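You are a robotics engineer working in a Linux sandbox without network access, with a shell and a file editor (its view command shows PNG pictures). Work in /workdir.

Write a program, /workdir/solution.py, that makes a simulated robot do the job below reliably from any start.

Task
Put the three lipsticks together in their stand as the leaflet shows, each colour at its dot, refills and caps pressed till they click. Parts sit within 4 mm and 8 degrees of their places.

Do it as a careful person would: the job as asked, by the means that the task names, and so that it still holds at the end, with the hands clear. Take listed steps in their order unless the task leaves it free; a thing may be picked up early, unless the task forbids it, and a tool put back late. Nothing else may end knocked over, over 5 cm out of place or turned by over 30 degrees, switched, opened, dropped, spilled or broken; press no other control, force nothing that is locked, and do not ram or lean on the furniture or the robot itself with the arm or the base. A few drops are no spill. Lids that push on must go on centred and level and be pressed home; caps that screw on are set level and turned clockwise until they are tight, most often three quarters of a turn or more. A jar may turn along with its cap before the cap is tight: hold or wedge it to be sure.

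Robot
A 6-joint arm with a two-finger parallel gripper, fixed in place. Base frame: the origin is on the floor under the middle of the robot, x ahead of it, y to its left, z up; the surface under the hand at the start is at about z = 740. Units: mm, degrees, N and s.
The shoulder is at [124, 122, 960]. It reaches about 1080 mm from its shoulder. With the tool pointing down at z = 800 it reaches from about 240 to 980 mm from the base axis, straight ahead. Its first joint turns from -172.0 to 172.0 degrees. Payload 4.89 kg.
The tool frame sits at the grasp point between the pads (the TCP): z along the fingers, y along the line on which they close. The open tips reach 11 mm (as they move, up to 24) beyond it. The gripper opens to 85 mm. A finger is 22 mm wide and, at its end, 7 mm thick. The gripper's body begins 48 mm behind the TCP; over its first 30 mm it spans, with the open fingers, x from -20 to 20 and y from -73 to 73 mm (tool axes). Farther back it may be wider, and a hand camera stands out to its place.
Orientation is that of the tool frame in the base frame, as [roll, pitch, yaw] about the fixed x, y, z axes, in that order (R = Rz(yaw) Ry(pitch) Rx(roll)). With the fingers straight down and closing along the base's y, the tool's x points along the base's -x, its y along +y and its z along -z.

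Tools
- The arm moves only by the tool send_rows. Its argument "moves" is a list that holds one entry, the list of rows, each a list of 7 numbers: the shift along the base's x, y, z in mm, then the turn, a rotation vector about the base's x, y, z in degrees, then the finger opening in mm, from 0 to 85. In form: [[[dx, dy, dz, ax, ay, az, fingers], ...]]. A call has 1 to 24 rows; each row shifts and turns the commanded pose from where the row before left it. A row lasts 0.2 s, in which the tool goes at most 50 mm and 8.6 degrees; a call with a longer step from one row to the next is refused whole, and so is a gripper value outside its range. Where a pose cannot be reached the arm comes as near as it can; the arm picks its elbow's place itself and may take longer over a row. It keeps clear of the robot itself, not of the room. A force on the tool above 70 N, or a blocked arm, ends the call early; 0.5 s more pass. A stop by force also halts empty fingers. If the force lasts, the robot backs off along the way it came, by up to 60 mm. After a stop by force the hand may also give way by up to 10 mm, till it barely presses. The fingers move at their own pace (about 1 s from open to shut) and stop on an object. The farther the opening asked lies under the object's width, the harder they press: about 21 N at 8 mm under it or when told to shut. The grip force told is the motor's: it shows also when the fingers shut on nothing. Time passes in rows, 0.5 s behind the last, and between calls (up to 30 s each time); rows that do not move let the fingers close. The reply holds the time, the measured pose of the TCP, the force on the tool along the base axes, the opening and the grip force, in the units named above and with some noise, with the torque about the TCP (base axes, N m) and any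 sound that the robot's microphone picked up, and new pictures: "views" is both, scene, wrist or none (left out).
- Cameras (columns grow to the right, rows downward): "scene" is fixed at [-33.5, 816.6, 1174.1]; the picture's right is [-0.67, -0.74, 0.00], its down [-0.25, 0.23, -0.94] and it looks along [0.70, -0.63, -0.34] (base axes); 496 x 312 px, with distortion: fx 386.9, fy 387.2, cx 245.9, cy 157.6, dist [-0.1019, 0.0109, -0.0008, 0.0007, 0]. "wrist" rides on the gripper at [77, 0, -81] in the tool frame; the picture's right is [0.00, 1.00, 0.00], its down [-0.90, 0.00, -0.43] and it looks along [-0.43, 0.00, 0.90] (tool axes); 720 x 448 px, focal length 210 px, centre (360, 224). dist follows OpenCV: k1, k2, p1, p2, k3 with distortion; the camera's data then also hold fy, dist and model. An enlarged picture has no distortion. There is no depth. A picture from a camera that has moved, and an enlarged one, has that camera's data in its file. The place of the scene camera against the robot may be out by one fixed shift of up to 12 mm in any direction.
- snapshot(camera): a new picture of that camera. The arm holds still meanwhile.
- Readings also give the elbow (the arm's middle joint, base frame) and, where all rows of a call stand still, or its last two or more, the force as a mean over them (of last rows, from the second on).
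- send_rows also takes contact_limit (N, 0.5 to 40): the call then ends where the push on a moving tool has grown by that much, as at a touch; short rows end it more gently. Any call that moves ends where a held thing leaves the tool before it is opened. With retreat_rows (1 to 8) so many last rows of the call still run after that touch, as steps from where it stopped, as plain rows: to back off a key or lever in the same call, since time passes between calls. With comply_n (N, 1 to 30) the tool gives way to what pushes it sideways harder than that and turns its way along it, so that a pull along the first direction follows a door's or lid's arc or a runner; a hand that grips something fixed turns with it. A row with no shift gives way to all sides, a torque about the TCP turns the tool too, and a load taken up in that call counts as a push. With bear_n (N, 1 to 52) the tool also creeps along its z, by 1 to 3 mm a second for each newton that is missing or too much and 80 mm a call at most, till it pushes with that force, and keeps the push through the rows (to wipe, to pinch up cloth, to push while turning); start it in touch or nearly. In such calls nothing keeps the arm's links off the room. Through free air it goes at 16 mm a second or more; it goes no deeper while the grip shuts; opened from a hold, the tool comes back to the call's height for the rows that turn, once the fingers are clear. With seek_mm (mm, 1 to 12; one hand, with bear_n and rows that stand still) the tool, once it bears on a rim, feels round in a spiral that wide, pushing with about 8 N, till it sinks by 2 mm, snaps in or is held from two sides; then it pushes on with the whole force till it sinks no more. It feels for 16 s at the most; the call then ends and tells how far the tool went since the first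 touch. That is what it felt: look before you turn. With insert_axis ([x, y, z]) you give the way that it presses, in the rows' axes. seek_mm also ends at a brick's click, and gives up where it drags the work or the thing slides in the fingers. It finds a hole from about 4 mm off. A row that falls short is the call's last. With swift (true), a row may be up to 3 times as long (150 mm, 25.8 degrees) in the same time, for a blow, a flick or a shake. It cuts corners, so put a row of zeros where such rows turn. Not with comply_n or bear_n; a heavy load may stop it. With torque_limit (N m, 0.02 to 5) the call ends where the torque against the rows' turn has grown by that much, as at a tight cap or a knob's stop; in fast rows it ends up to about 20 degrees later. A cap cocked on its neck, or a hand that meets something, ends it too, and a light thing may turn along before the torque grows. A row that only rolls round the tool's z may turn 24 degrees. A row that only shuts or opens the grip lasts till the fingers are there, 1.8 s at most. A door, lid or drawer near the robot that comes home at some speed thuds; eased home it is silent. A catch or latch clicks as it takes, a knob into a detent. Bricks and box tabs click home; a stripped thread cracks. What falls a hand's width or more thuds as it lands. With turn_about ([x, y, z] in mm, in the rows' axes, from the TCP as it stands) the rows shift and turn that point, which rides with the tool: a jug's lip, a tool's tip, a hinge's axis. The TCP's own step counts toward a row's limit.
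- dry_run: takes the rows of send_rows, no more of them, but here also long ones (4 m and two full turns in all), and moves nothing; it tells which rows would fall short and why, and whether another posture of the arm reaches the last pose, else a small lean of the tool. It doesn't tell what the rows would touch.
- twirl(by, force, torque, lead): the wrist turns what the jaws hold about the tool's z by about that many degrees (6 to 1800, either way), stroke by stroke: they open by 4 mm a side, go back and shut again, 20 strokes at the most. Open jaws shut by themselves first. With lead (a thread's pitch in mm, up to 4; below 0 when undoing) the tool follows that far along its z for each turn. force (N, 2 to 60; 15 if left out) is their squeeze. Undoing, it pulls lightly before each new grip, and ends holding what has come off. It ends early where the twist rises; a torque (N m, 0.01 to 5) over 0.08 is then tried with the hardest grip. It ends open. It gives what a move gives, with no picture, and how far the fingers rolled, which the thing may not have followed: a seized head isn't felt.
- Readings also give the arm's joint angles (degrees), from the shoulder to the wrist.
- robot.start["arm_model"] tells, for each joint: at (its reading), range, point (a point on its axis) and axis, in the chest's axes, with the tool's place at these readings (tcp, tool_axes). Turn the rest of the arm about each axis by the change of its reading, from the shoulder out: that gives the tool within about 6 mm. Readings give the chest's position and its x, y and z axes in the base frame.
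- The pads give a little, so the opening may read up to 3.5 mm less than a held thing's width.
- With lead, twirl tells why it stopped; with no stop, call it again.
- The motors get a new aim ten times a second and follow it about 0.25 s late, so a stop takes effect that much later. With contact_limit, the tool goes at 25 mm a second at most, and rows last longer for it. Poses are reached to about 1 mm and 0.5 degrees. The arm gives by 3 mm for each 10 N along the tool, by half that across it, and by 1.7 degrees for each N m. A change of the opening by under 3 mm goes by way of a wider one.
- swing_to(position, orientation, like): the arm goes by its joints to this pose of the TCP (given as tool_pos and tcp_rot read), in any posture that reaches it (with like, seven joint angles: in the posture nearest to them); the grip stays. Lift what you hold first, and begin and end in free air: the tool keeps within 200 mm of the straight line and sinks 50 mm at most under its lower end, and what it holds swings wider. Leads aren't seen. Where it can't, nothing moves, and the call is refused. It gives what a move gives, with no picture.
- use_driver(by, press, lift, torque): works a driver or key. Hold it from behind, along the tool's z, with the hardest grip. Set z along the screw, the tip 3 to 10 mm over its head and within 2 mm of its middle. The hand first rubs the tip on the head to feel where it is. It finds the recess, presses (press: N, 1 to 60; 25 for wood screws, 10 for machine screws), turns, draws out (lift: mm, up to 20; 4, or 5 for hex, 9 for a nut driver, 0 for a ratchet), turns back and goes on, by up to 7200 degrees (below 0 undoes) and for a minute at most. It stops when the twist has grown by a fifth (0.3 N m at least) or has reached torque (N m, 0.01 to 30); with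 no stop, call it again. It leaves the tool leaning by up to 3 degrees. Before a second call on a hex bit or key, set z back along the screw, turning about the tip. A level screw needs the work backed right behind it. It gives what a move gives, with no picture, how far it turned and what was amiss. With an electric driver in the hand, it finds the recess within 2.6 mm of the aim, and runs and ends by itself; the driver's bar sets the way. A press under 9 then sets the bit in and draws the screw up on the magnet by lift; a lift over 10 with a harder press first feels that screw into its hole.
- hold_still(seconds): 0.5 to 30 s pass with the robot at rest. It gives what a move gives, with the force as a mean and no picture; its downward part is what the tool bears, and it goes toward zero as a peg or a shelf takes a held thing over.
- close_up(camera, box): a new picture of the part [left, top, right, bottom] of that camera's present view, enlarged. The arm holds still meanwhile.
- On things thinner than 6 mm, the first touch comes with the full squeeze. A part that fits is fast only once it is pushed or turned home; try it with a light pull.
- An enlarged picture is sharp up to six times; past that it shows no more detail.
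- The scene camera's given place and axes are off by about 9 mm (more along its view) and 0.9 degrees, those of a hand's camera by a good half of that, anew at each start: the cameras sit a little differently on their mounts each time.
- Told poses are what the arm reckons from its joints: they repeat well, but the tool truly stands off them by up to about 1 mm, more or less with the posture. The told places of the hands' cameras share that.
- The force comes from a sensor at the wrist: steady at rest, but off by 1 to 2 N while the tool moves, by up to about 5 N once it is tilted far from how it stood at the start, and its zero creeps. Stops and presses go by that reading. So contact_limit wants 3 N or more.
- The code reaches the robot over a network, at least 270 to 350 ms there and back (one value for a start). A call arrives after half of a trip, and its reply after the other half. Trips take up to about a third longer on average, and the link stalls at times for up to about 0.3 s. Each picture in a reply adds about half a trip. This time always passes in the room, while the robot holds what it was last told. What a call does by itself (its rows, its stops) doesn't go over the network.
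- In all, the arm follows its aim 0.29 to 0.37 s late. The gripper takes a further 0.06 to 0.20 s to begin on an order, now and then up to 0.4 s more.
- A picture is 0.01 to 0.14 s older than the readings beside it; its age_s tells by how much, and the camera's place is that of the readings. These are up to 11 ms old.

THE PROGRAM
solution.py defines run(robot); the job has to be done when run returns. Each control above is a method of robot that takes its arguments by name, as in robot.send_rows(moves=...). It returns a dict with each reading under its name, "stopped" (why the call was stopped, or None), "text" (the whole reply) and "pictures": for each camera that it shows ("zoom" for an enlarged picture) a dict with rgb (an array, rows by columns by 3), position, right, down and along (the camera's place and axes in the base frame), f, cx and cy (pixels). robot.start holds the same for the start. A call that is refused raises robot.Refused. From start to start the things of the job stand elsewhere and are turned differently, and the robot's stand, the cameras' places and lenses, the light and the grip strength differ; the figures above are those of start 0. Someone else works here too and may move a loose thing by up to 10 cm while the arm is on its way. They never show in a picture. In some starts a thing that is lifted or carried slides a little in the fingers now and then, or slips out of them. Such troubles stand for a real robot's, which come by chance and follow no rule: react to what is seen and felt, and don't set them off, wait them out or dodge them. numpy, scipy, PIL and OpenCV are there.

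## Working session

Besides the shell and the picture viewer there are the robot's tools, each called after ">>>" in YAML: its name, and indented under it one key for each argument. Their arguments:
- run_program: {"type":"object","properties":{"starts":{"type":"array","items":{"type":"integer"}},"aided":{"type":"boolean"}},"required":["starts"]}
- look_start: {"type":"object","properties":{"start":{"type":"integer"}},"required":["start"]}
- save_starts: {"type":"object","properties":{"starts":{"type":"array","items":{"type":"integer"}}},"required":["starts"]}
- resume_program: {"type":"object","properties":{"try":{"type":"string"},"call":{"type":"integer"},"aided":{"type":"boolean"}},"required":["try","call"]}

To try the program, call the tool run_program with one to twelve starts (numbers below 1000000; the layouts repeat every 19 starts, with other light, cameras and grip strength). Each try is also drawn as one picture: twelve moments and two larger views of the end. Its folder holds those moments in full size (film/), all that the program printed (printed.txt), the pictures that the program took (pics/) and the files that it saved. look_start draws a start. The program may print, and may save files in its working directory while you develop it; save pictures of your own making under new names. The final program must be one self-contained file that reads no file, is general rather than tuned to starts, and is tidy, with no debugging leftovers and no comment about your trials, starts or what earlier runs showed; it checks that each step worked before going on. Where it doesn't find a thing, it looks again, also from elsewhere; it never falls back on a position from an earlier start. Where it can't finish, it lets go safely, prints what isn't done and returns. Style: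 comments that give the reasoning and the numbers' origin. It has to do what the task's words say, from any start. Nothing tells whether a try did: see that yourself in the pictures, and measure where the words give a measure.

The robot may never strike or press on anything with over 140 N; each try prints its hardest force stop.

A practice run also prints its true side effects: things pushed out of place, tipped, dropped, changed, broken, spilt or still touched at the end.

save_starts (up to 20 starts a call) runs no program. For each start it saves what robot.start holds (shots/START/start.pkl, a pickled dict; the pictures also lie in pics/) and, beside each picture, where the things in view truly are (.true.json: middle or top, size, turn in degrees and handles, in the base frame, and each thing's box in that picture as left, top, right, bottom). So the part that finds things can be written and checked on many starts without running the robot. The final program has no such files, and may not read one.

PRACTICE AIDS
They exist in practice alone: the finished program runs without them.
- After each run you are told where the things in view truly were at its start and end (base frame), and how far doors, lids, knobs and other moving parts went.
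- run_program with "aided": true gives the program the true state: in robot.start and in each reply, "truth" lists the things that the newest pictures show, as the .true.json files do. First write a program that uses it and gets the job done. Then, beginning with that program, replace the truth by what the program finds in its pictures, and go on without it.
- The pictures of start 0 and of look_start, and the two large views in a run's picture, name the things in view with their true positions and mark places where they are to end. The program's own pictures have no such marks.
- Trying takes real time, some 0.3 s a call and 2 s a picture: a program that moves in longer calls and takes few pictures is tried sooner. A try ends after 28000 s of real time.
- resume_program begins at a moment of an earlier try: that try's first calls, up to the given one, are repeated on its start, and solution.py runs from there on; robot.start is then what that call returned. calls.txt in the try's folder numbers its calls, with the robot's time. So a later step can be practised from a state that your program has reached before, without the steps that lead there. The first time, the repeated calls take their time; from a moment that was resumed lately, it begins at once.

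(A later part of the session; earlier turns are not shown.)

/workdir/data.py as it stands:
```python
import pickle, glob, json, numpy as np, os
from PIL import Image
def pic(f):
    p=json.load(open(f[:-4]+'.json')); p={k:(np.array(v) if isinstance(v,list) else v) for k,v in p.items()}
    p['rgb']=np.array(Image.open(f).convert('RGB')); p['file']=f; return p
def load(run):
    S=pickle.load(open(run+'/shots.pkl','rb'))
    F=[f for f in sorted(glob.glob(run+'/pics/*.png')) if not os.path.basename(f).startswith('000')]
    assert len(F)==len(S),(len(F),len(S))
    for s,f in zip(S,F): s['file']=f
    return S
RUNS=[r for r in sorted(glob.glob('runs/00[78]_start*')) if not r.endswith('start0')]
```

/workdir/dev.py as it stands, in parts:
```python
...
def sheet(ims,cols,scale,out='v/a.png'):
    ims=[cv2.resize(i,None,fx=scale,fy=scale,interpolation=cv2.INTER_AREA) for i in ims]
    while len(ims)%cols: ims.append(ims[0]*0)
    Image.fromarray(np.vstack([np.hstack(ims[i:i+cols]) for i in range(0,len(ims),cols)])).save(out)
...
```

>>> run_program:
  starts: [110,111,112,113,114,115,116,117,118,119]

```text
start 110: the program ran to its end; ended at 348 s after 213 calls; force stops 0; side effects: none; picture: runs/038_start110/film.png
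truly, at the start (base frame, mm): lipstick stand middle [587.0, 180.0, 752.0], turned 79.0 degrees; red lipstick case middle [625.0, -29.0, 762.0], turned -103.0 degrees; orange lipstick case middle [734.0, -156.0, 758.0], turned 68.0 degrees; purple lipstick case middle [498.0, -204.0, 758.0], turned 138.0 degrees; red refill middle [638.0, 441.0, 777.0], turned 83.0 degrees; clear cap middle [537.0, 502.0, 766.0], turned -172.0 degrees; orange refill middle [631.0, 381.0, 777.0], turned 83.0 degrees; clear cap middle [526.0, 412.0, 766.0], turned -158.0 degrees; purple refill middle [646.0, 500.0, 777.0], turned 83.0 degrees; clear cap middle [672.0, 95.0, 762.0], turned 18.0 degrees; lipstick case tray middle [555.0, -41.0, 745.0], turned -95.0 degrees
truly, at the end (base frame, mm): lipstick stand middle [587.0, 180.0, 752.0], turned 79.0 degrees; red lipstick case middle [572.0, 127.0, 766.0], turned -71.0 degrees; orange lipstick case middle [582.0, 181.0, 766.0], turned 114.0 degrees; purple lipstick case middle [593.0, 235.0, 766.0], turned -180.0 degrees; red refill middle [572.0, 127.0, 789.0], turned 90.0 degrees; clear cap middle [582.0, 181.0, 807.0], turned 178.0 degrees; orange refill middle [582.0, 181.0, 789.0], turned 65.0 degrees; clear cap middle [593.0, 235.0, 807.0], turned -177.0 degrees; purple refill middle [593.0, 235.0, 789.0], turned 66.0 degrees; clear cap middle [572.0, 127.0, 807.0], turned 39.0 degrees; lipstick case tray middle [555.0, -41.0, 745.0], turned -95.0 degrees; lipstick leaflet middle [828.0, 210.0, 873.0], turned -94.0 degrees; refill tray middle [598.0, 446.0, 751.0], turned -97.0 degrees
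The case for the orange lipstick: it is not where it was.

start 111: the program ran to its end; ended at 329 s after 191 calls; force stops 0; side effects: none; picture: runs/038_start111/film.png
truly, at the start (base frame, mm): lipstick stand middle [564.0, 202.0, 752.0], turned 171.0 degrees; red lipstick case middle [550.0, 93.0, 758.0], turned 118.0 degrees; orange lipstick case middle [617.0, -148.0, 758.0], turned -29.0 degrees; purple lipstick case middle [515.0, 21.0, 758.0], turned -20.0 degrees; red refill middle [685.0, 462.0, 777.0], turned 90.0 degrees; clear cap middle [630.0, 575.0, 762.0], turned 96.0 degrees; orange refill middle [685.0, 402.0, 777.0], turned 90.0 degrees; clear cap middle [547.0, 441.0, 762.0], turned -134.0 degrees; purple refill middle [685.0, 522.0, 777.0], turned 90.0 degrees; clear cap middle [782.0, -67.0, 762.0], turned -61.0 degrees; lipstick case tray middle [645.0, 4.0, 745.0], turned -91.0 degrees; lipstick leaflet middle [865.0, 238.0, 873.0], turned -92.0 degrees
truly, at the end (base frame, mm): lipstick stand middle [564.0, 202.0, 752.0], turned 171.0 degrees; red lipstick case middle [617.0, 189.0, 766.0], turned 131.0 degrees; orange lipstick case middle [563.0, 198.0, 766.0], turned 7.0 degrees; purple lipstick case middle [509.0, 207.0, 766.0], turned 2.0 degrees; red refill middle [617.0, 189.0, 789.0], turned 72.0 degrees; clear cap middle [617.0, 189.0, 807.0], turned 69.0 degrees; orange refill middle [563.0, 198.0, 789.0], turned 65.0 degrees; clear cap middle [509.0, 207.0, 807.0], turned -151.0 degrees; purple refill middle [509.0, 207.0, 789.0], turned 60.0 degrees; clear cap middle [563.0, 198.0, 807.0], turned -35.0 degrees; lipstick leaflet middle [865.0, 238.0, 873.0], turned -92.0 degrees; lipstick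 case tray middle [645.0, 4.0, 745.0], turned -91.0 degrees; refill tray middle [645.0, 462.0, 751.0], turned -90.0 degrees

start 112: the program ran to its end; ended at 326 s after 202 calls; force stops 0; side effects: none; picture: runs/038_start112/film.png
truly, at the start (base frame, mm): lipstick stand middle [613.0, 334.0, 752.0], turned -79.0 degrees; red lipstick case middle [492.0, 335.0, 758.0], turned 39.0 degrees; orange lipstick case middle [499.0, 74.0, 758.0], turned 168.0 degrees; purple lipstick case middle [657.0, 51.0, 762.0], turned -18.0 degrees; red refill middle [632.0, 559.0, 777.0], turned 92.0 degrees; clear cap middle [574.0, 726.0, 762.0], turned 54.0 degrees; orange refill middle [634.0, 499.0, 777.0], turned 92.0 degrees; clear cap middle [586.0, 586.0, 766.0], turned -116.0 degrees; purple refill middle [630.0, 619.0, 777.0], turned 92.0 degrees; clear cap middle [729.0, 60.0, 762.0], turned -77.0 degrees; lipstick case tray middle [595.0, 102.0, 745.0], turned -90.0 degrees
truly, at the end (base frame, mm): lipstick stand middle [613.0, 334.0, 752.0], turned -79.0 degrees; red lipstick case middle [607.0, 388.0, 766.0], turned 53.0 degrees; orange lipstick case middle [618.0, 334.0, 766.0], turned -156.0 degrees; purple lipstick case middle [628.0, 281.0, 766.0], turned 4.0 degrees; red refill middle [607.0, 388.0, 789.0], turned 144.0 degrees; clear cap middle [618.0, 334.0, 807.0], turned 59.0 degrees; orange refill middle [618.0, 334.0, 789.0], turned 97.0 degrees; clear cap middle [607.0, 388.0, 807.0], turned -112.0 degrees; purple refill middle [628.0, 281.0, 789.0], turned 101.0 degrees; clear cap middle [628.0, 281.0, 807.0], turned -67.0 degrees; lipstick leaflet middle [819.0, 435.0, 873.0], turned -84.0 degrees; refill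 tray middle [592.0, 557.0, 751.0], turned -88.0 degrees; lipstick case tray middle [595.0, 102.0, 745.0], turned -90.0 degrees

start 113: the program ran to its end; ended at 331 s after 196 calls; force stops 0; side effects: none; picture: runs/038_start113/film.png
truly, at the start (base frame, mm): lipstick stand middle [576.0, 156.0, 752.0], turned -7.0 degrees; red lipstick case middle [671.0, -178.0, 758.0], turned 67.0 degrees; orange lipstick case middle [582.0, 68.0, 758.0], turned 73.0 degrees; purple lipstick case middle [475.0, -91.0, 758.0], turned 143.0 degrees; red refill middle [647.0, 426.0, 777.0], turned 85.0 degrees; clear cap middle [458.0, 380.0, 762.0], turned -42.0 degrees; orange refill middle [642.0, 366.0, 777.0], turned 85.0 degrees; clear cap middle [475.0, 304.0, 762.0], turned -100.0 degrees; purple refill middle [653.0, 486.0, 777.0], turned 85.0 degrees; clear cap middle [665.0, 80.0, 762.0], turned -86.0 degrees; refill tray middle [608.0, 430.0, 751.0], turned -95.0 degrees
truly, at the end (base frame, mm): lipstick stand middle [576.0, 156.0, 752.0], turned -7.0 degrees; red lipstick case middle [522.0, 167.0, 766.0], turned 103.0 degrees; orange lipstick case middle [577.0, 160.0, 766.0], turned 85.0 degrees; purple lipstick case middle [632.0, 154.0, 766.0], turned 171.0 degrees; red refill middle [522.0, 167.0, 789.0], turned 69.0 degrees; clear cap middle [522.0, 167.0, 807.0], turned -66.0 degrees; orange refill middle [577.0, 160.0, 789.0], turned 55.0 degrees; clear cap middle [632.0, 154.0, 807.0], turned -121.0 degrees; purple refill middle [632.0, 154.0, 789.0], turned 61.0 degrees; clear cap middle [577.0, 160.0, 807.0], turned -2.0 degrees; lipstick case tray middle [595.0, -48.0, 745.0], turned -90.0 degrees; refill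 tray middle [608.0, 430.0, 751.0], turned -95.0 degrees; lipstick leaflet middle [844.0, 263.0, 873.0], turned -84.0 degrees

start 114: the program ran to its end; ended at 319 s after 193 calls; force stops 0; side effects: none; picture: runs/038_start114/film.png
truly, at the start (base frame, mm): lipstick stand middle [524.0, 246.0, 752.0], turned 24.0 degrees; red lipstick case middle [581.0, -105.0, 758.0], turned 40.0 degrees; orange lipstick case middle [523.0, 93.0, 758.0], turned 169.0 degrees; purple lipstick case middle [763.0, 189.0, 758.0], turned 153.0 degrees; red refill middle [719.0, 534.0, 777.0], turned 82.0 degrees; clear cap middle [508.0, 502.0, 762.0], turned 15.0 degrees; orange refill middle [711.0, 474.0, 777.0], turned 82.0 degrees; clear cap middle [509.0, 404.0, 762.0], turned 75.0 degrees; purple refill middle [727.0, 593.0, 777.0], turned 82.0 degrees; clear cap middle [688.0, 39.0, 766.0], turned -105.0 degrees; lipstick case tray middle [647.0, 37.0, 745.0], turned -84.0 degrees
truly, at the end (base frame, mm): lipstick stand middle [524.0, 246.0, 752.0], turned 24.0 degrees; red lipstick case middle [472.0, 228.0, 766.0], turned 81.0 degrees; orange lipstick case middle [523.0, 251.0, 766.0], turned -174.0 degrees; purple lipstick case middle [573.0, 273.0, 766.0], turned 166.0 degrees; red refill middle [472.0, 228.0, 789.0], turned 72.0 degrees; clear cap middle [472.0, 228.0, 807.0], turned -4.0 degrees; orange refill middle [523.0, 251.0, 789.0], turned 75.0 degrees; clear cap middle [523.0, 251.0, 807.0], turned 61.0 degrees; purple refill middle [573.0, 273.0, 789.0], turned 69.0 degrees; clear cap middle [573.0, 273.0, 807.0], turned -80.0 degrees; lipstick case tray middle [647.0, 37.0, 745.0], turned -84.0 degrees; refill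 tray middle [679.0, 539.0, 751.0], turned -98.0 degrees

start 115: the program ran to its end; ended at 327 s after 203 calls; force stops 0; side effects: none; picture: runs/038_start115/film.png
truly, at the start (base frame, mm): lipstick stand middle [575.0, 199.0, 752.0], turned -79.0 degrees; red lipstick case middle [697.0, 23.0, 758.0], turned -38.0 degrees; orange lipstick case middle [618.0, -92.0, 762.0], turned -16.0 degrees; purple lipstick case middle [478.0, 273.0, 758.0], turned 159.0 degrees; red refill middle [635.0, 412.0, 777.0], turned 90.0 degrees; clear cap middle [590.0, 430.0, 766.0], turned 137.0 degrees; orange refill middle [635.0, 352.0, 777.0], turned 90.0 degrees; clear cap middle [541.0, 410.0, 766.0], turned 0.0 degrees; purple refill middle [635.0, 472.0, 777.0], turned 90.0 degrees; clear cap middle [678.0, 197.0, 762.0], turned -161.0 degrees; lipstick case tray middle [569.0, -94.0, 745.0], turned -91.0 degrees; lipstick leaflet middle [847.0, 181.0, 873.0], turned -92.0 degrees
truly, at the end (base frame, mm): lipstick stand middle [575.0, 199.0, 752.0], turned -79.0 degrees; red lipstick case middle [569.0, 254.0, 766.0], turned 17.0 degrees; orange lipstick case middle [580.0, 200.0, 766.0], turned 45.0 degrees; purple lipstick case middle [590.0, 146.0, 766.0], turned 141.0 degrees; red refill middle [569.0, 254.0, 789.0], turned 126.0 degrees; clear cap middle [580.0, 200.0, 807.0], turned 150.0 degrees; orange refill middle [580.0, 200.0, 789.0], turned 109.0 degrees; clear cap middle [590.0, 146.0, 807.0], turned -25.0 degrees; purple refill middle [590.0, 146.0, 789.0], turned 81.0 degrees; clear cap middle [569.0, 254.0, 807.0], turned -122.0 degrees; refill tray middle [595.0, 412.0, 751.0], turned -90.0 degrees; lipstick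 leaflet middle [847.0, 181.0, 873.0], turned -92.0 degrees; lipstick case tray middle [569.0, -94.0, 745.0], turned -91.0 degrees

start 116: the program ran to its end; ended at 335 s after 198 calls; force stops 0; side effects: none; picture: runs/038_start116/film.png
truly, at the start (base frame, mm): lipstick stand middle [388.0, 640.0, 752.0], turned -42.0 degrees; red lipstick case middle [554.0, 777.0, 758.0], turned 134.0 degrees; orange lipstick case middle [397.0, 495.0, 758.0], turned 40.0 degrees; purple lipstick case middle [533.0, 514.0, 758.0], turned 127.0 degrees; red refill middle [110.0, 675.0, 777.0], turned -176.0 degrees; clear cap middle [167.0, 507.0, 762.0], turned 123.0 degrees; orange refill middle [170.0, 680.0, 777.0], turned -176.0 degrees; clear cap middle [255.0, 565.0, 762.0], turned 68.0 degrees; purple refill middle [50.0, 671.0, 777.0], turned -176.0 degrees; clear cap middle [737.0, 745.0, 762.0], turned -177.0 degrees; lipstick case tray middle [598.0, 642.0, 745.0], turned 1.0 degrees
truly, at the end (base frame, mm): lipstick stand middle [388.0, 640.0, 752.0], turned -42.0 degrees; red lipstick case middle [350.0, 680.0, 766.0], turned 173.0 degrees; orange lipstick case middle [391.0, 644.0, 766.0], turned 76.0 degrees; purple lipstick case middle [432.0, 607.0, 766.0], turned 137.0 degrees; red refill middle [350.0, 680.0, 789.0], turned -165.0 degrees; clear cap middle [391.0, 644.0, 807.0], turned 137.0 degrees; orange refill middle [391.0, 644.0, 789.0], turned -119.0 degrees; clear cap middle [350.0, 680.0, 807.0], turned 79.0 degrees; purple refill middle [432.0, 607.0, 789.0], turned -133.0 degrees; clear cap middle [432.0, 607.0, 807.0], turned -166.0 degrees; lipstick leaflet middle [259.0, 869.0, 873.0], turned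 6.0 degrees; refill tray middle [113.0, 636.0, 751.0], turned 4.0 degrees; lipstick case tray middle [598.0, 642.0, 745.0], turned 1.0 degrees

start 117: the program ran to its end; ended at 328 s after 204 calls; force stops 0; side effects: none; picture: runs/038_start117/film.png
truly, at the start (base frame, mm): lipstick stand middle [609.0, -99.0, 752.0], turned -4.0 degrees; red lipstick case middle [467.0, -90.0, 758.0], turned -141.0 degrees; orange lipstick case middle [473.0, -397.0, 758.0], turned -129.0 degrees; purple lipstick case middle [460.0, -284.0, 758.0], turned 154.0 degrees; red refill middle [635.0, 112.0, 777.0], turned 90.0 degrees; clear cap middle [689.0, 226.0, 762.0], turned 84.0 degrees; orange refill middle [635.0, 52.0, 777.0], turned 90.0 degrees; clear cap middle [577.0, 61.0, 766.0], turned 72.0 degrees; purple refill middle [635.0, 172.0, 777.0], turned 90.0 degrees; clear cap middle [651.0, -360.0, 766.0], turned -76.0 degrees; lipstick leaflet middle [850.0, -35.0, 873.0], turned -81.0 degrees; lipstick case tray middle [605.0, -358.0, 745.0], turned -86.0 degrees; refill tray middle [595.0, 112.0, 751.0], turned -90.0 degrees
truly, at the end (base frame, mm): lipstick stand middle [609.0, -99.0, 752.0], turned -4.0 degrees; red lipstick case middle [555.0, -91.0, 766.0], turned -139.0 degrees; orange lipstick case middle [609.0, -94.0, 766.0], turned -94.0 degrees; purple lipstick case middle [664.0, -98.0, 766.0], turned -179.0 degrees; red refill middle [555.0, -91.0, 789.0], turned 69.0 degrees; clear cap middle [609.0, -94.0, 807.0], turned 55.0 degrees; orange refill middle [609.0, -94.0, 789.0], turned 30.0 degrees; clear cap middle [555.0, -91.0, 807.0], turned 55.0 degrees; purple refill middle [664.0, -98.0, 789.0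], turned 34.0 degrees; clear cap middle [664.0, -98.0, 807.0], turned -54.0 degrees; refill tray middle [595.0, 112.0, 751.0], turned -90.0 degrees; lipstick leaflet middle [850.0, -35.0, 873.0], turned -81.0 degrees; lipstick case tray middle [605.0, -358.0, 745.0], turned -86.0 degrees

start 118: the program ran to its end; ended at 326 s after 189 calls; force stops 0; side effects: none; picture: runs/038_start118/film.png
truly, at the start (base frame, mm): lipstick stand middle [656.0, 220.0, 752.0], turned -95.0 degrees; red lipstick case middle [614.0, -139.0, 758.0], turned 151.0 degrees; orange lipstick case middle [660.0, -77.0, 762.0], turned 19.0 degrees; purple lipstick case middle [542.0, 284.0, 758.0], turned 131.0 degrees; red refill middle [685.0, 462.0, 777.0], turned 90.0 degrees; clear cap middle [518.0, 485.0, 762.0], turned -62.0 degrees; orange refill middle [685.0, 402.0, 777.0], turned 90.0 degrees; clear cap middle [643.0, 403.0, 766.0], turned 28.0 degrees; purple refill middle [685.0, 522.0, 777.0], turned 90.0 degrees; clear cap middle [684.0, 48.0, 766.0], turned -56.0 degrees; lipstick case tray middle [645.0, 2.0, 745.0], turned -90.0 degrees
truly, at the end (base frame, mm): lipstick stand middle [656.0, 220.0, 752.0], turned -95.0 degrees; red lipstick case middle [665.0, 274.0, 766.0], turned -166.0 degrees; orange lipstick case middle [660.0, 219.0, 766.0], turned 59.0 degrees; purple lipstick case middle [656.0, 164.0, 766.0], turned 116.0 degrees; red refill middle [665.0, 274.0, 789.0], turned 108.0 degrees; clear cap middle [660.0, 219.0, 807.0], turned -73.0 degrees; orange refill middle [660.0, 219.0, 789.0], turned -178.0 degrees; clear cap middle [665.0, 274.0, 807.0], turned 32.0 degrees; purple refill middle [656.0, 164.0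, 789.0], turned 65.0 degrees; clear cap middle [656.0, 164.0, 807.0], turned -45.0 degrees; lipstick leaflet middle [890.0, 284.0, 873.0], turned -103.0 degrees; refill tray middle [645.0, 462.0, 751.0], turned -90.0 degrees; lipstick case tray middle [645.0, 2.0, 745.0], turned -90.0 degrees

start 119: the program ran to its end; ended at 341 s after 219 calls; force stops 0; side effects: none; picture: runs/038_start119/film.png
truly, at the start (base frame, mm): lipstick stand middle [667.0, 345.0, 752.0], turned -104.0 degrees; red lipstick case middle [551.0, 382.0, 758.0], turned -52.0 degrees; orange lipstick case middle [758.0, 391.0, 758.0], turned -53.0 degrees; purple lipstick case middle [779.0, 76.0, 758.0], turned 150.0 degrees; red refill middle [703.0, 560.0, 777.0], turned 91.0 degrees; clear cap middle [531.0, 615.0, 762.0], turned -158.0 degrees; orange refill middle [704.0, 500.0, 777.0], turned 91.0 degrees; clear cap middle [650.0, 482.0, 766.0], turned 88.0 degrees; purple refill middle [702.0, 620.0, 777.0], turned 91.0 degrees; clear cap middle [640.0, 60.0, 766.0], turned 82.0 degrees; lipstick case tray middle [604.0, 60.0, 745.0], turned -83.0 degrees; lipstick leaflet middle [896.0, 371.0, 873.0], turned -92.0 degrees
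truly, at the end (base frame, mm): lipstick stand middle [667.0, 345.0, 752.0], turned -104.0 degrees; red lipstick case middle [684.0, 397.0, 766.0], turned -58.0 degrees; orange lipstick case middle [671.0, 344.0, 766.0], turned -39.0 degrees; purple lipstick case middle [658.0, 290.0, 766.0], turned -171.0 degrees; red refill middle [684.0, 397.0, 789.0], turned 83.0 degrees; clear cap middle [671.0, 344.0, 807.0], turned -180.0 degrees; orange refill middle [671.0, 344.0, 789.0], turned 83.0 degrees; clear cap middle [684.0, 397.0, 807.0], turned 65.0 degrees; purple refill middle [658.0, 290.0, 789.0], turned 58.0 degrees; clear cap middle [658.0, 290.0, 807.0], turned 102.0 degrees; lipstick leaflet middle [896.0, 371.0, 873.0], turned -92.0 degrees; refill tray middle [663.0, 559.0, 751.0], turned -89.0 degrees; lipstick case tray middle [604.0, 60.0, 745.0], turned -83.0 degrees
```

View /workdir/runs/038_start110/film.png

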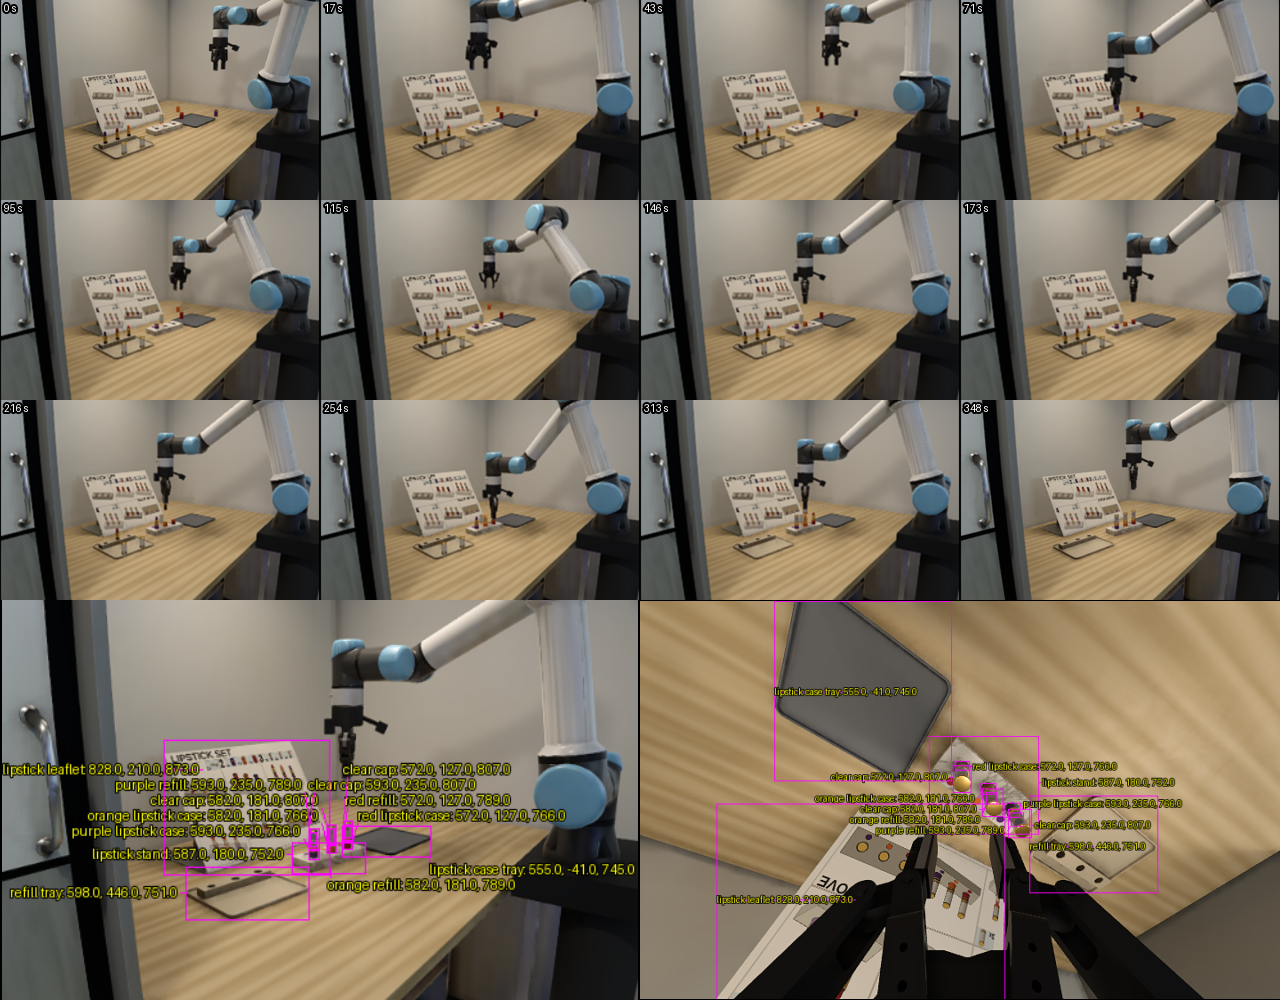

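>>> run_program:
  starts: [120,121,122,123,124,125,126,127,128]

```text
start 120: the program ran to its end; ended at 330 s after 198 calls; force stops 0; side effects: none; picture: runs/039_start120/film.png
truly, at the start (base frame, mm): lipstick stand middle [469.0, 520.0, 752.0], turned -103.0 degrees; red lipstick case middle [857.0, 593.0, 758.0], turned -155.0 degrees; orange lipstick case middle [327.0, 528.0, 758.0], turned -37.0 degrees; purple lipstick case middle [755.0, 621.0, 762.0], turned -5.0 degrees; red refill middle [143.0, 637.0, 777.0], turned 178.0 degrees; clear cap middle [108.0, 591.0, 766.0], turned -111.0 degrees; orange refill middle [203.0, 634.0, 777.0], turned 178.0 degrees; clear cap middle [275.0, 487.0, 762.0], turned -109.0 degrees; purple refill middle [83.0, 639.0, 777.0], turned 178.0 degrees; clear cap middle [591.0, 720.0, 762.0], turned 95.0 degrees; refill tray middle [142.0, 597.0, 751.0], turned -2.0 degrees
truly, at the end (base frame, mm): lipstick stand middle [469.0, 520.0, 752.0], turned -103.0 degrees; red lipstick case middle [486.0, 573.0, 766.0], turned -139.0 degrees; orange lipstick case middle [473.0, 519.0, 766.0], turned -49.0 degrees; purple lipstick case middle [460.0, 466.0, 766.0], turned 2.0 degrees; red refill middle [486.0, 573.0, 789.0], turned 148.0 degrees; clear cap middle [486.0, 573.0, 807.0], turned -144.0 degrees; orange refill middle [473.0, 519.0, 789.0], turned -163.0 degrees; clear cap middle [460.0, 466.0, 807.0], turned -126.0 degrees; purple refill middle [460.0, 466.0, 789.0], turned 95.0 degrees; clear cap middle [473.0, 519.0, 807.0], turned 64.0 degrees; lipstick case tray middle [670.0, 582.0, 745.0], turned -1.0 degrees; lipstick leaflet middle [334.0, 826.0, 873.0], turned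 -4.0 degrees; refill tray middle [142.0, 597.0, 751.0], turned -2.0 degrees

start 121: the program ran to its end; ended at 368 s after 224 calls; force stops 0; side effects: none; picture: runs/039_start121/film.png
truly, at the start (base frame, mm): lipstick stand middle [499.0, -340.0, 752.0], turned 170.0 degrees; red lipstick case middle [637.0, -268.0, 758.0], turned -36.0 degrees; orange lipstick case middle [650.0, -386.0, 758.0], turned -167.0 degrees; purple lipstick case middle [714.0, -356.0, 758.0], turned -64.0 degrees; red refill middle [677.0, -73.0, 777.0], turned 95.0 degrees; clear cap middle [633.0, -58.0, 766.0], turned 180.0 degrees; orange refill middle [682.0, -133.0, 777.0], turned 95.0 degrees; clear cap middle [459.0, -88.0, 762.0], turned 157.0 degrees; purple refill middle [672.0, -13.0, 777.0], turned 95.0 degrees; clear cap middle [665.0, -526.0, 766.0], turned -34.0 degrees; refill tray middle [637.0, -76.0, 751.0], turned -85.0 degrees
truly, at the end (base frame, mm): lipstick stand middle [499.0, -340.0, 752.0], turned 170.0 degrees; red lipstick case middle [552.0, -354.0, 766.0], turned -47.0 degrees; orange lipstick case middle [498.0, -344.0, 766.0], turned -172.0 degrees; purple lipstick case middle [444.0, -335.0, 766.0], turned -5.0 degrees; red refill middle [552.0, -354.0, 789.0], turned 65.0 degrees; clear cap middle [498.0, -344.0, 807.0], turned 147.0 degrees; orange refill middle [498.0, -344.0, 789.0], turned 99.0 degrees; clear cap middle [552.0, -354.0, 807.0], turned 133.0 degrees; purple refill middle [444.0, -335.0, 789.0], turned 99.0 degrees; clear cap middle [444.0, -335.0, 807.0], turned -34.0 degrees; lipstick case tray middle [577.0, -573.0, 745.0], turned -112.0 degrees; lipstick leaflet middle [850.0,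 -284.0, 873.0], turned -90.0 degrees; refill tray middle [638.0, -76.0, 751.0], turned -85.0 degrees
The case for the purple lipstick: the arm was stopped: stopped in row 8: the held thing left the tool; the commanded pose is now the measured one.

start 122: the program ran to its end; ended at 308 s after 184 calls; force stops 0; side effects: none; picture: runs/039_start122/film.png
truly, at the start (base frame, mm): lipstick stand middle [552.0, 337.0, 752.0], turned 177.0 degrees; red lipstick case middle [597.0, -28.0, 762.0], turned -140.0 degrees; orange lipstick case middle [700.0, 228.0, 758.0], turned -11.0 degrees; purple lipstick case middle [586.0, 114.0, 762.0], turned 0.0 degrees; red refill middle [665.0, 523.0, 777.0], turned 100.0 degrees; clear cap middle [491.0, 543.0, 762.0], turned -101.0 degrees; orange refill middle [676.0, 464.0, 777.0], turned 100.0 degrees; clear cap middle [471.0, 452.0, 762.0], turned 84.0 degrees; purple refill middle [654.0, 582.0, 777.0], turned 100.0 degrees; clear cap middle [719.0, -25.0, 762.0], turned -145.0 degrees
truly, at the end (base frame, mm): lipstick stand middle [552.0, 337.0, 752.0], turned 177.0 degrees; red lipstick case middle [607.0, 329.0, 766.0], turned -106.0 degrees; orange lipstick case middle [552.0, 332.0, 766.0], turned 11.0 degrees; purple lipstick case middle [497.0, 335.0, 766.0], turned 25.0 degrees; red refill middle [607.0, 329.0, 789.0], turned 93.0 degrees; clear cap middle [552.0, 332.0, 807.0], turned -122.0 degrees; orange refill middle [552.0, 332.0, 789.0], turned 68.0 degrees; clear cap middle [607.0, 329.0, 807.0], turned 66.0 degrees; purple refill middle [497.0, 335.0, 789.0], turned 79.0 degrees; clear cap middle [497.0, 335.0, 807.0], turned -106.0 degrees; lipstick leaflet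 middle [847.0, 264.0, 873.0], turned -92.0 degrees; refill tray middle [626.0, 516.0, 751.0], turned -80.0 degrees; lipstick case tray middle [589.0, 37.0, 745.0], turned -91.0 degrees

start 123: the program ran to its end; ended at 322 s after 204 calls; force stops 0; side effects: none; picture: runs/039_start123/film.png
truly, at the start (base frame, mm): lipstick stand middle [586.0, 219.0, 752.0], turned 83.0 degrees; red lipstick case middle [654.0, -130.0, 758.0], turned -177.0 degrees; orange lipstick case middle [490.0, 216.0, 758.0], turned -117.0 degrees; purple lipstick case middle [611.0, 52.0, 762.0], turned 67.0 degrees; red refill middle [635.0, 470.0, 777.0], turned 89.0 degrees; clear cap middle [587.0, 494.0, 766.0], turned -164.0 degrees; orange refill middle [634.0, 410.0, 777.0], turned 89.0 degrees; clear cap middle [537.0, 351.0, 762.0], turned 142.0 degrees; purple refill middle [636.0, 530.0, 777.0], turned 89.0 degrees; clear cap middle [663.0, 178.0, 762.0], turned -144.0 degrees; refill tray middle [595.0, 470.0, 751.0], turned -91.0 degrees
truly, at the end (base frame, mm): lipstick stand middle [586.0, 219.0, 752.0], turned 83.0 degrees; red lipstick case middle [575.0, 165.0, 766.0], turned -132.0 degrees; orange lipstick case middle [582.0, 219.0, 766.0], turned -106.0 degrees; purple lipstick case middle [588.0, 274.0, 766.0], turned 90.0 degrees; red refill middle [575.0, 165.0, 789.0], turned 112.0 degrees; clear cap middle [581.0, 219.0, 807.0], turned -169.0 degrees; orange refill middle [581.0, 219.0, 789.0], turned 77.0 degrees; clear cap middle [575.0, 165.0, 807.0], turned 169.0 degrees; purple refill middle [588.0, 274.0, 789.0], turned 74.0 degrees; clear cap middle [588.0, 274.0, 807.0], turned -133.0 degrees; lipstick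 case tray middle [605.0, 5.0, 745.0], turned -91.0 degrees; lipstick leaflet middle [832.0, 231.0, 873.0], turned -83.0 degrees; refill tray middle [595.0, 470.0, 751.0], turned -91.0 degrees

start 124: the program ran to its end; ended at 321 s after 191 calls; force stops 0; side effects: none; picture: runs/039_start124/film.png
truly, at the start (base frame, mm): lipstick stand middle [451.0, 473.0, 752.0], turned -134.0 degrees; red lipstick case middle [602.0, 549.0, 758.0], turned 8.0 degrees; orange lipstick case middle [687.0, 189.0, 758.0], turned -150.0 degrees; purple lipstick case middle [499.0, 594.0, 758.0], turned -29.0 degrees; red refill middle [370.0, 740.0, 777.0], turned 135.0 degrees; clear cap middle [284.0, 723.0, 766.0], turned 74.0 degrees; orange refill middle [412.0, 698.0, 777.0], turned 135.0 degrees; clear cap middle [284.0, 630.0, 762.0], turned -83.0 degrees; purple refill middle [327.0, 783.0, 777.0], turned 135.0 degrees; clear cap middle [700.0, 334.0, 766.0], turned -170.0 degrees
truly, at the end (base frame, mm): lipstick stand middle [451.0, 473.0, 752.0], turned -134.0 degrees; red lipstick case middle [492.0, 509.0, 766.0], turned 12.0 degrees; orange lipstick case middle [455.0, 469.0, 766.0], turned -117.0 degrees; purple lipstick case middle [417.0, 430.0, 766.0], turned -31.0 degrees; red refill middle [492.0, 509.0, 789.0], turned 117.0 degrees; clear cap middle [492.0, 509.0, 807.0], turned 51.0 degrees; orange refill middle [455.0, 469.0, 789.0], turned 92.0 degrees; clear cap middle [455.0, 469.0, 807.0], turned -103.0 degrees; purple refill middle [417.0, 430.0, 789.0], turned 84.0 degrees; clear cap middle [417.0, 430.0, 807.0], turned -148.0 degrees; lipstick case tray middle [637.0, 363.0, 745.0], turned -42.0 degrees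; lipstick leaflet middle [670.0, 720.0, 873.0], turned -37.0 degrees; refill tray middle [342.0, 712.0, 751.0], turned -45.0 degrees

start 125: the program ran to its end; ended at 343 s after 209 calls; force stops 0; side effects: none; picture: runs/039_start125/film.png
truly, at the start (base frame, mm): lipstick stand middle [560.0, 326.0, 752.0], turned -175.0 degrees; red lipstick case middle [653.0, 22.0, 762.0], turned 71.0 degrees; orange lipstick case middle [580.0, 427.0, 758.0], turned 41.0 degrees; purple lipstick case middle [547.0, 164.0, 762.0], turned -108.0 degrees; red refill middle [640.0, 566.0, 777.0], turned 92.0 degrees; clear cap middle [477.0, 513.0, 762.0], turned 139.0 degrees; orange refill middle [643.0, 506.0, 777.0], turned 92.0 degrees; clear cap middle [604.0, 516.0, 766.0], turned -47.0 degrees; purple refill middle [638.0, 626.0, 777.0], turned 92.0 degrees; clear cap middle [715.0, 338.0, 762.0], turned -8.0 degrees; lipstick case tray middle [584.0, 83.0, 745.0], turned -90.0 degrees; lipstick leaflet middle [852.0, 360.0, 873.0], turned -90.0 degrees
truly, at the end (base frame, mm): lipstick stand middle [560.0, 326.0, 752.0], turned -175.0 degrees; red lipstick case middle [616.0, 326.0, 766.0], turned 99.0 degrees; orange lipstick case middle [561.0, 321.0, 766.0], turned 35.0 degrees; purple lipstick case middle [506.0, 317.0, 766.0], turned -91.0 degrees; red refill middle [616.0, 326.0, 789.0], turned 79.0 degrees; clear cap middle [561.0, 321.0, 807.0], turned 121.0 degrees; clear cap middle [506.0, 317.0, 807.0], turned -55.0 degrees; clear cap middle [616.0, 326.0, 807.0], turned -5.0 degrees; lipstick leaflet middle [852.0, 360.0, 873.0], turned -90.0 degrees; refill tray middle [600.0, 564.0, 751.0], turned -88.0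 degrees; lipstick case tray middle [584.0, 83.0, 745.0], turned -90.0 degrees

start 126: the program ran to its end; ended at 329 s after 214 calls; force stops 0; side effects: none; picture: runs/039_start126/film.png
truly, at the start (base frame, mm): lipstick stand middle [583.0, 288.0, 752.0], turned 120.0 degrees; red lipstick case middle [553.0, -93.0, 758.0], turned -157.0 degrees; orange lipstick case middle [616.0, 143.0, 762.0], turned -175.0 degrees; purple lipstick case middle [506.0, 135.0, 758.0], turned -75.0 degrees; red refill middle [704.0, 528.0, 777.0], turned 87.0 degrees; clear cap middle [494.0, 454.0, 762.0], turned -148.0 degrees; orange refill middle [700.0, 468.0, 777.0], turned 87.0 degrees; clear cap middle [543.0, 511.0, 762.0], turned -23.0 degrees; purple refill middle [707.0, 587.0, 777.0], turned 87.0 degrees; clear cap middle [726.0, -25.0, 766.0], turned -143.0 degrees; refill tray middle [664.0, 530.0, 751.0], turned -93.0 degrees
truly, at the end (base frame, mm): lipstick stand middle [583.0, 288.0, 752.0], turned 120.0 degrees; red lipstick case middle [606.0, 237.0, 766.0], turned -154.0 degrees; orange lipstick case middle [579.0, 285.0, 766.0], turned 155.0 degrees; purple lipstick case middle [552.0, 333.0, 766.0], turned -57.0 degrees; red refill middle [606.0, 237.0, 789.0], turned 24.0 degrees; clear cap middle [606.0, 237.0, 807.0], turned 156.0 degrees; orange refill middle [579.0, 285.0, 789.0], turned 20.0 degrees; clear cap middle [579.0, 285.0, 807.0], turned -86.0 degrees; purple refill middle [552.0, 333.0, 789.0], turned 109.0 degrees; clear cap middle [552.0, 333.0, 807.0], turned -107.0 degrees; lipstick case tray middle [659.0, 58.0, 745.0], turned -92.0 degrees; lipstick leaflet middle [899.0, 354.0, 873.0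], turned -82.0 degrees; refill tray middle [663.0, 530.0, 751.0], turned -93.0 degrees

start 127: the program ran to its end; ended at 344 s after 213 calls; force stops 0; side effects: none; picture: runs/039_start127/film.png
truly, at the start (base frame, mm): lipstick stand middle [561.0, 157.0, 752.0], turned 5.0 degrees; red lipstick case middle [508.0, -45.0, 758.0], turned -113.0 degrees; orange lipstick case middle [744.0, 145.0, 758.0], turned 125.0 degrees; purple lipstick case middle [540.0, 262.0, 758.0], turned -9.0 degrees; red refill middle [695.0, 441.0, 777.0], turned 93.0 degrees; clear cap middle [632.0, 517.0, 766.0], turned -160.0 degrees; orange refill middle [699.0, 381.0, 777.0], turned 93.0 degrees; clear cap middle [443.0, 434.0, 762.0], turned -78.0 degrees; purple refill middle [692.0, 501.0, 777.0], turned 93.0 degrees; clear cap middle [770.0, -119.0, 762.0], turned 133.0 degrees; refill tray middle [656.0, 439.0, 751.0], turned -87.0 degrees
truly, at the end (base frame, mm): lipstick stand middle [561.0, 157.0, 752.0], turned 5.0 degrees; red lipstick case middle [506.0, 157.0, 766.0], turned -92.0 degrees; orange lipstick case middle [560.0, 162.0, 766.0], turned 131.0 degrees; purple lipstick case middle [616.0, 167.0, 766.0], turned -21.0 degrees; red refill middle [506.0, 157.0, 789.0], turned 78.0 degrees; clear cap middle [616.0, 167.0, 807.0], turned 175.0 degrees; orange refill middle [560.0, 162.0, 789.0], turned 65.0 degrees; clear cap middle [506.0, 157.0, 807.0], turned -108.0 degrees; purple refill middle [616.0, 167.0, 789.0], turned 57.0 degrees; clear cap middle [560.0, 162.0, 807.0], turned 161.0 degrees; lipstick case tray middle [645.0, -48.0, 745.0], turned -90.0 degrees; refill tray middle [656.0, 439.0, 751.0],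 turned -87.0 degrees; lipstick leaflet middle [892.0, 215.0, 873.0], turned -88.0 degrees

start 128: the program ran to its end; ended at 356 s after 206 calls; force stops 0; side effects: none; picture: runs/039_start128/film.png
truly, at the start (base frame, mm): lipstick stand middle [682.0, -29.0, 752.0], turned 160.0 degrees; red lipstick case middle [637.0, -393.0, 758.0], turned -167.0 degrees; orange lipstick case middle [589.0, 65.0, 758.0], turned -71.0 degrees; purple lipstick case middle [764.0, -163.0, 762.0], turned -43.0 degrees; red refill middle [718.0, 262.0, 777.0], turned 101.0 degrees; clear cap middle [667.0, 293.0, 766.0], turned 165.0 degrees; orange refill middle [729.0, 203.0, 777.0], turned 101.0 degrees; clear cap middle [677.0, 199.0, 766.0], turned -53.0 degrees; purple refill middle [707.0, 321.0, 777.0], turned 101.0 degrees; clear cap middle [831.0, -296.0, 762.0], turned -159.0 degrees; lipstick case tray middle [695.0, -248.0, 745.0], turned -90.0 degrees; lipstick leaflet middle [949.0, -6.0, 873.0], turned -81.0 degrees
truly, at the end (base frame, mm): lipstick stand middle [682.0, -29.0, 752.0], turned 160.0 degrees; red lipstick case middle [732.0, -52.0, 766.0], turned -137.0 degrees; orange lipstick case middle [680.0, -33.0, 766.0], turned -51.0 degrees; purple lipstick case middle [628.0, -16.0, 766.0], turned -31.0 degrees; red refill middle [732.0, -52.0, 789.0], turned 75.0 degrees; clear cap middle [680.0, -34.0, 807.0], turned 136.0 degrees; orange refill middle [680.0, -33.0, 789.0], turned 141.0 degrees; clear cap middle [732.0, -52.0, 807.0], turned -75.0 degrees; purple refill middle [628.0, -16.0, 789.0], turned 43.0 degrees; clear cap middle [628.0, -16.0, 807.0], turned -139.0 degrees; lipstick leaflet middle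 [949.0, -6.0, 873.0], turned -81.0 degrees; lipstick case tray middle [695.0, -248.0, 745.0], turned -90.0 degrees; refill tray middle [679.0, 254.0, 751.0], turned -79.0 degrees
```

```bash
cd /workdir && cmp solution.py final_v2.py && echo same; ls runs/039_start125/pics | tail -12 | tr '\n' ' '; echo; sed -n 28,70p runs/039_start121/calls.txt | cut -c1-150; ls runs/039_start121/pics | sed -n 25,70p | grep png | tr '\n' ' '
```

```text
same
227_zoom.json 227_zoom.png 229_zoom.json 229_zoom.png 234_zoom.json 234_zoom.png 235_zoom.json 235_zoom.png 237_zoom.json 237_zoom.png 243_zoom.json 243_zoom.png 
28 48.4 s close_up
29 59.5 s send_rows
30 59.8 s close_up
31 61.9 s send_rows
32 62.1 s close_up
33 64.7 s send_rows
34 66.5 s send_rows
35 68.2 s send_rows
36 70.5 s send_rows
37 71.6 s send_rows
38 73.4 s send_rows
39 74.8 s send_rows
40 77.1 s send_rows
41 77.4 s close_up
42 81.2 s send_rows
43 81.5 s close_up
44 84.1 s send_rows
45 84.4 s close_up
46 91.1 s send_rows
47 91.4 s close_up
48 95.4 s send_rows
49 95.7 s close_up
50 100.7 s send_rows
51 101.0 s close_up
52 103.0 s send_rows
53 103.3 s close_up
54 105.9 s send_rows
55 107.6 s send_rows
56 109.4 s send_rows
57 111.8 s send_rows
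58 112.1 s close_up
59 112.7 s close_up
60 114.9 s send_rows
61 115.2 s close_up
62 117.0 s send_rows
63 118.4 s send_rows
64 119.8 s send_rows
65 122.6 s send_rows
66 124.2 s send_rows
67 125.9 s send_rows
68 126.2 s close_up
69 128.9 s send_rows
70 129.2 s close_up
027_zoom.png 029_zoom.png 030_zoom.png 033_zoom.png 034_zoom.png 037_zoom.png 039_zoom.png 051_zoom.png 053_zoom.png 056_zoom.png 059_zoom.png 061_zoom.png 064_zoom.png 066_zoom.png 072_zoom.png 073_zoom.png 076_zoom.png 084_zoom.png 086_zoom.png 089_zoom.png 095_zoom.png 096_zoom.png 098_zoom.png 
```

```bash
cd /workdir && python - <<'E'
from dev import *
import glob
def im(f,t):
    a=np.array(Image.open(f).convert('RGB').resize((720,448))); cv2.putText(a,t,(8,30),0,1,(0,255,0),2); return a
A=[im(f'runs/039_start121/pics/{n}_zoom.png','121: '+n) for n in ('039','051','053','064','066','073')]
B=[im(f,'125: '+os.path.basename(f)[:3]) for f in sorted(glob.glob('runs/039_start125/pics/*.png'))[-13::6]]
sheet(A+B,3,0.6)
E
```

```text
(no output)
```

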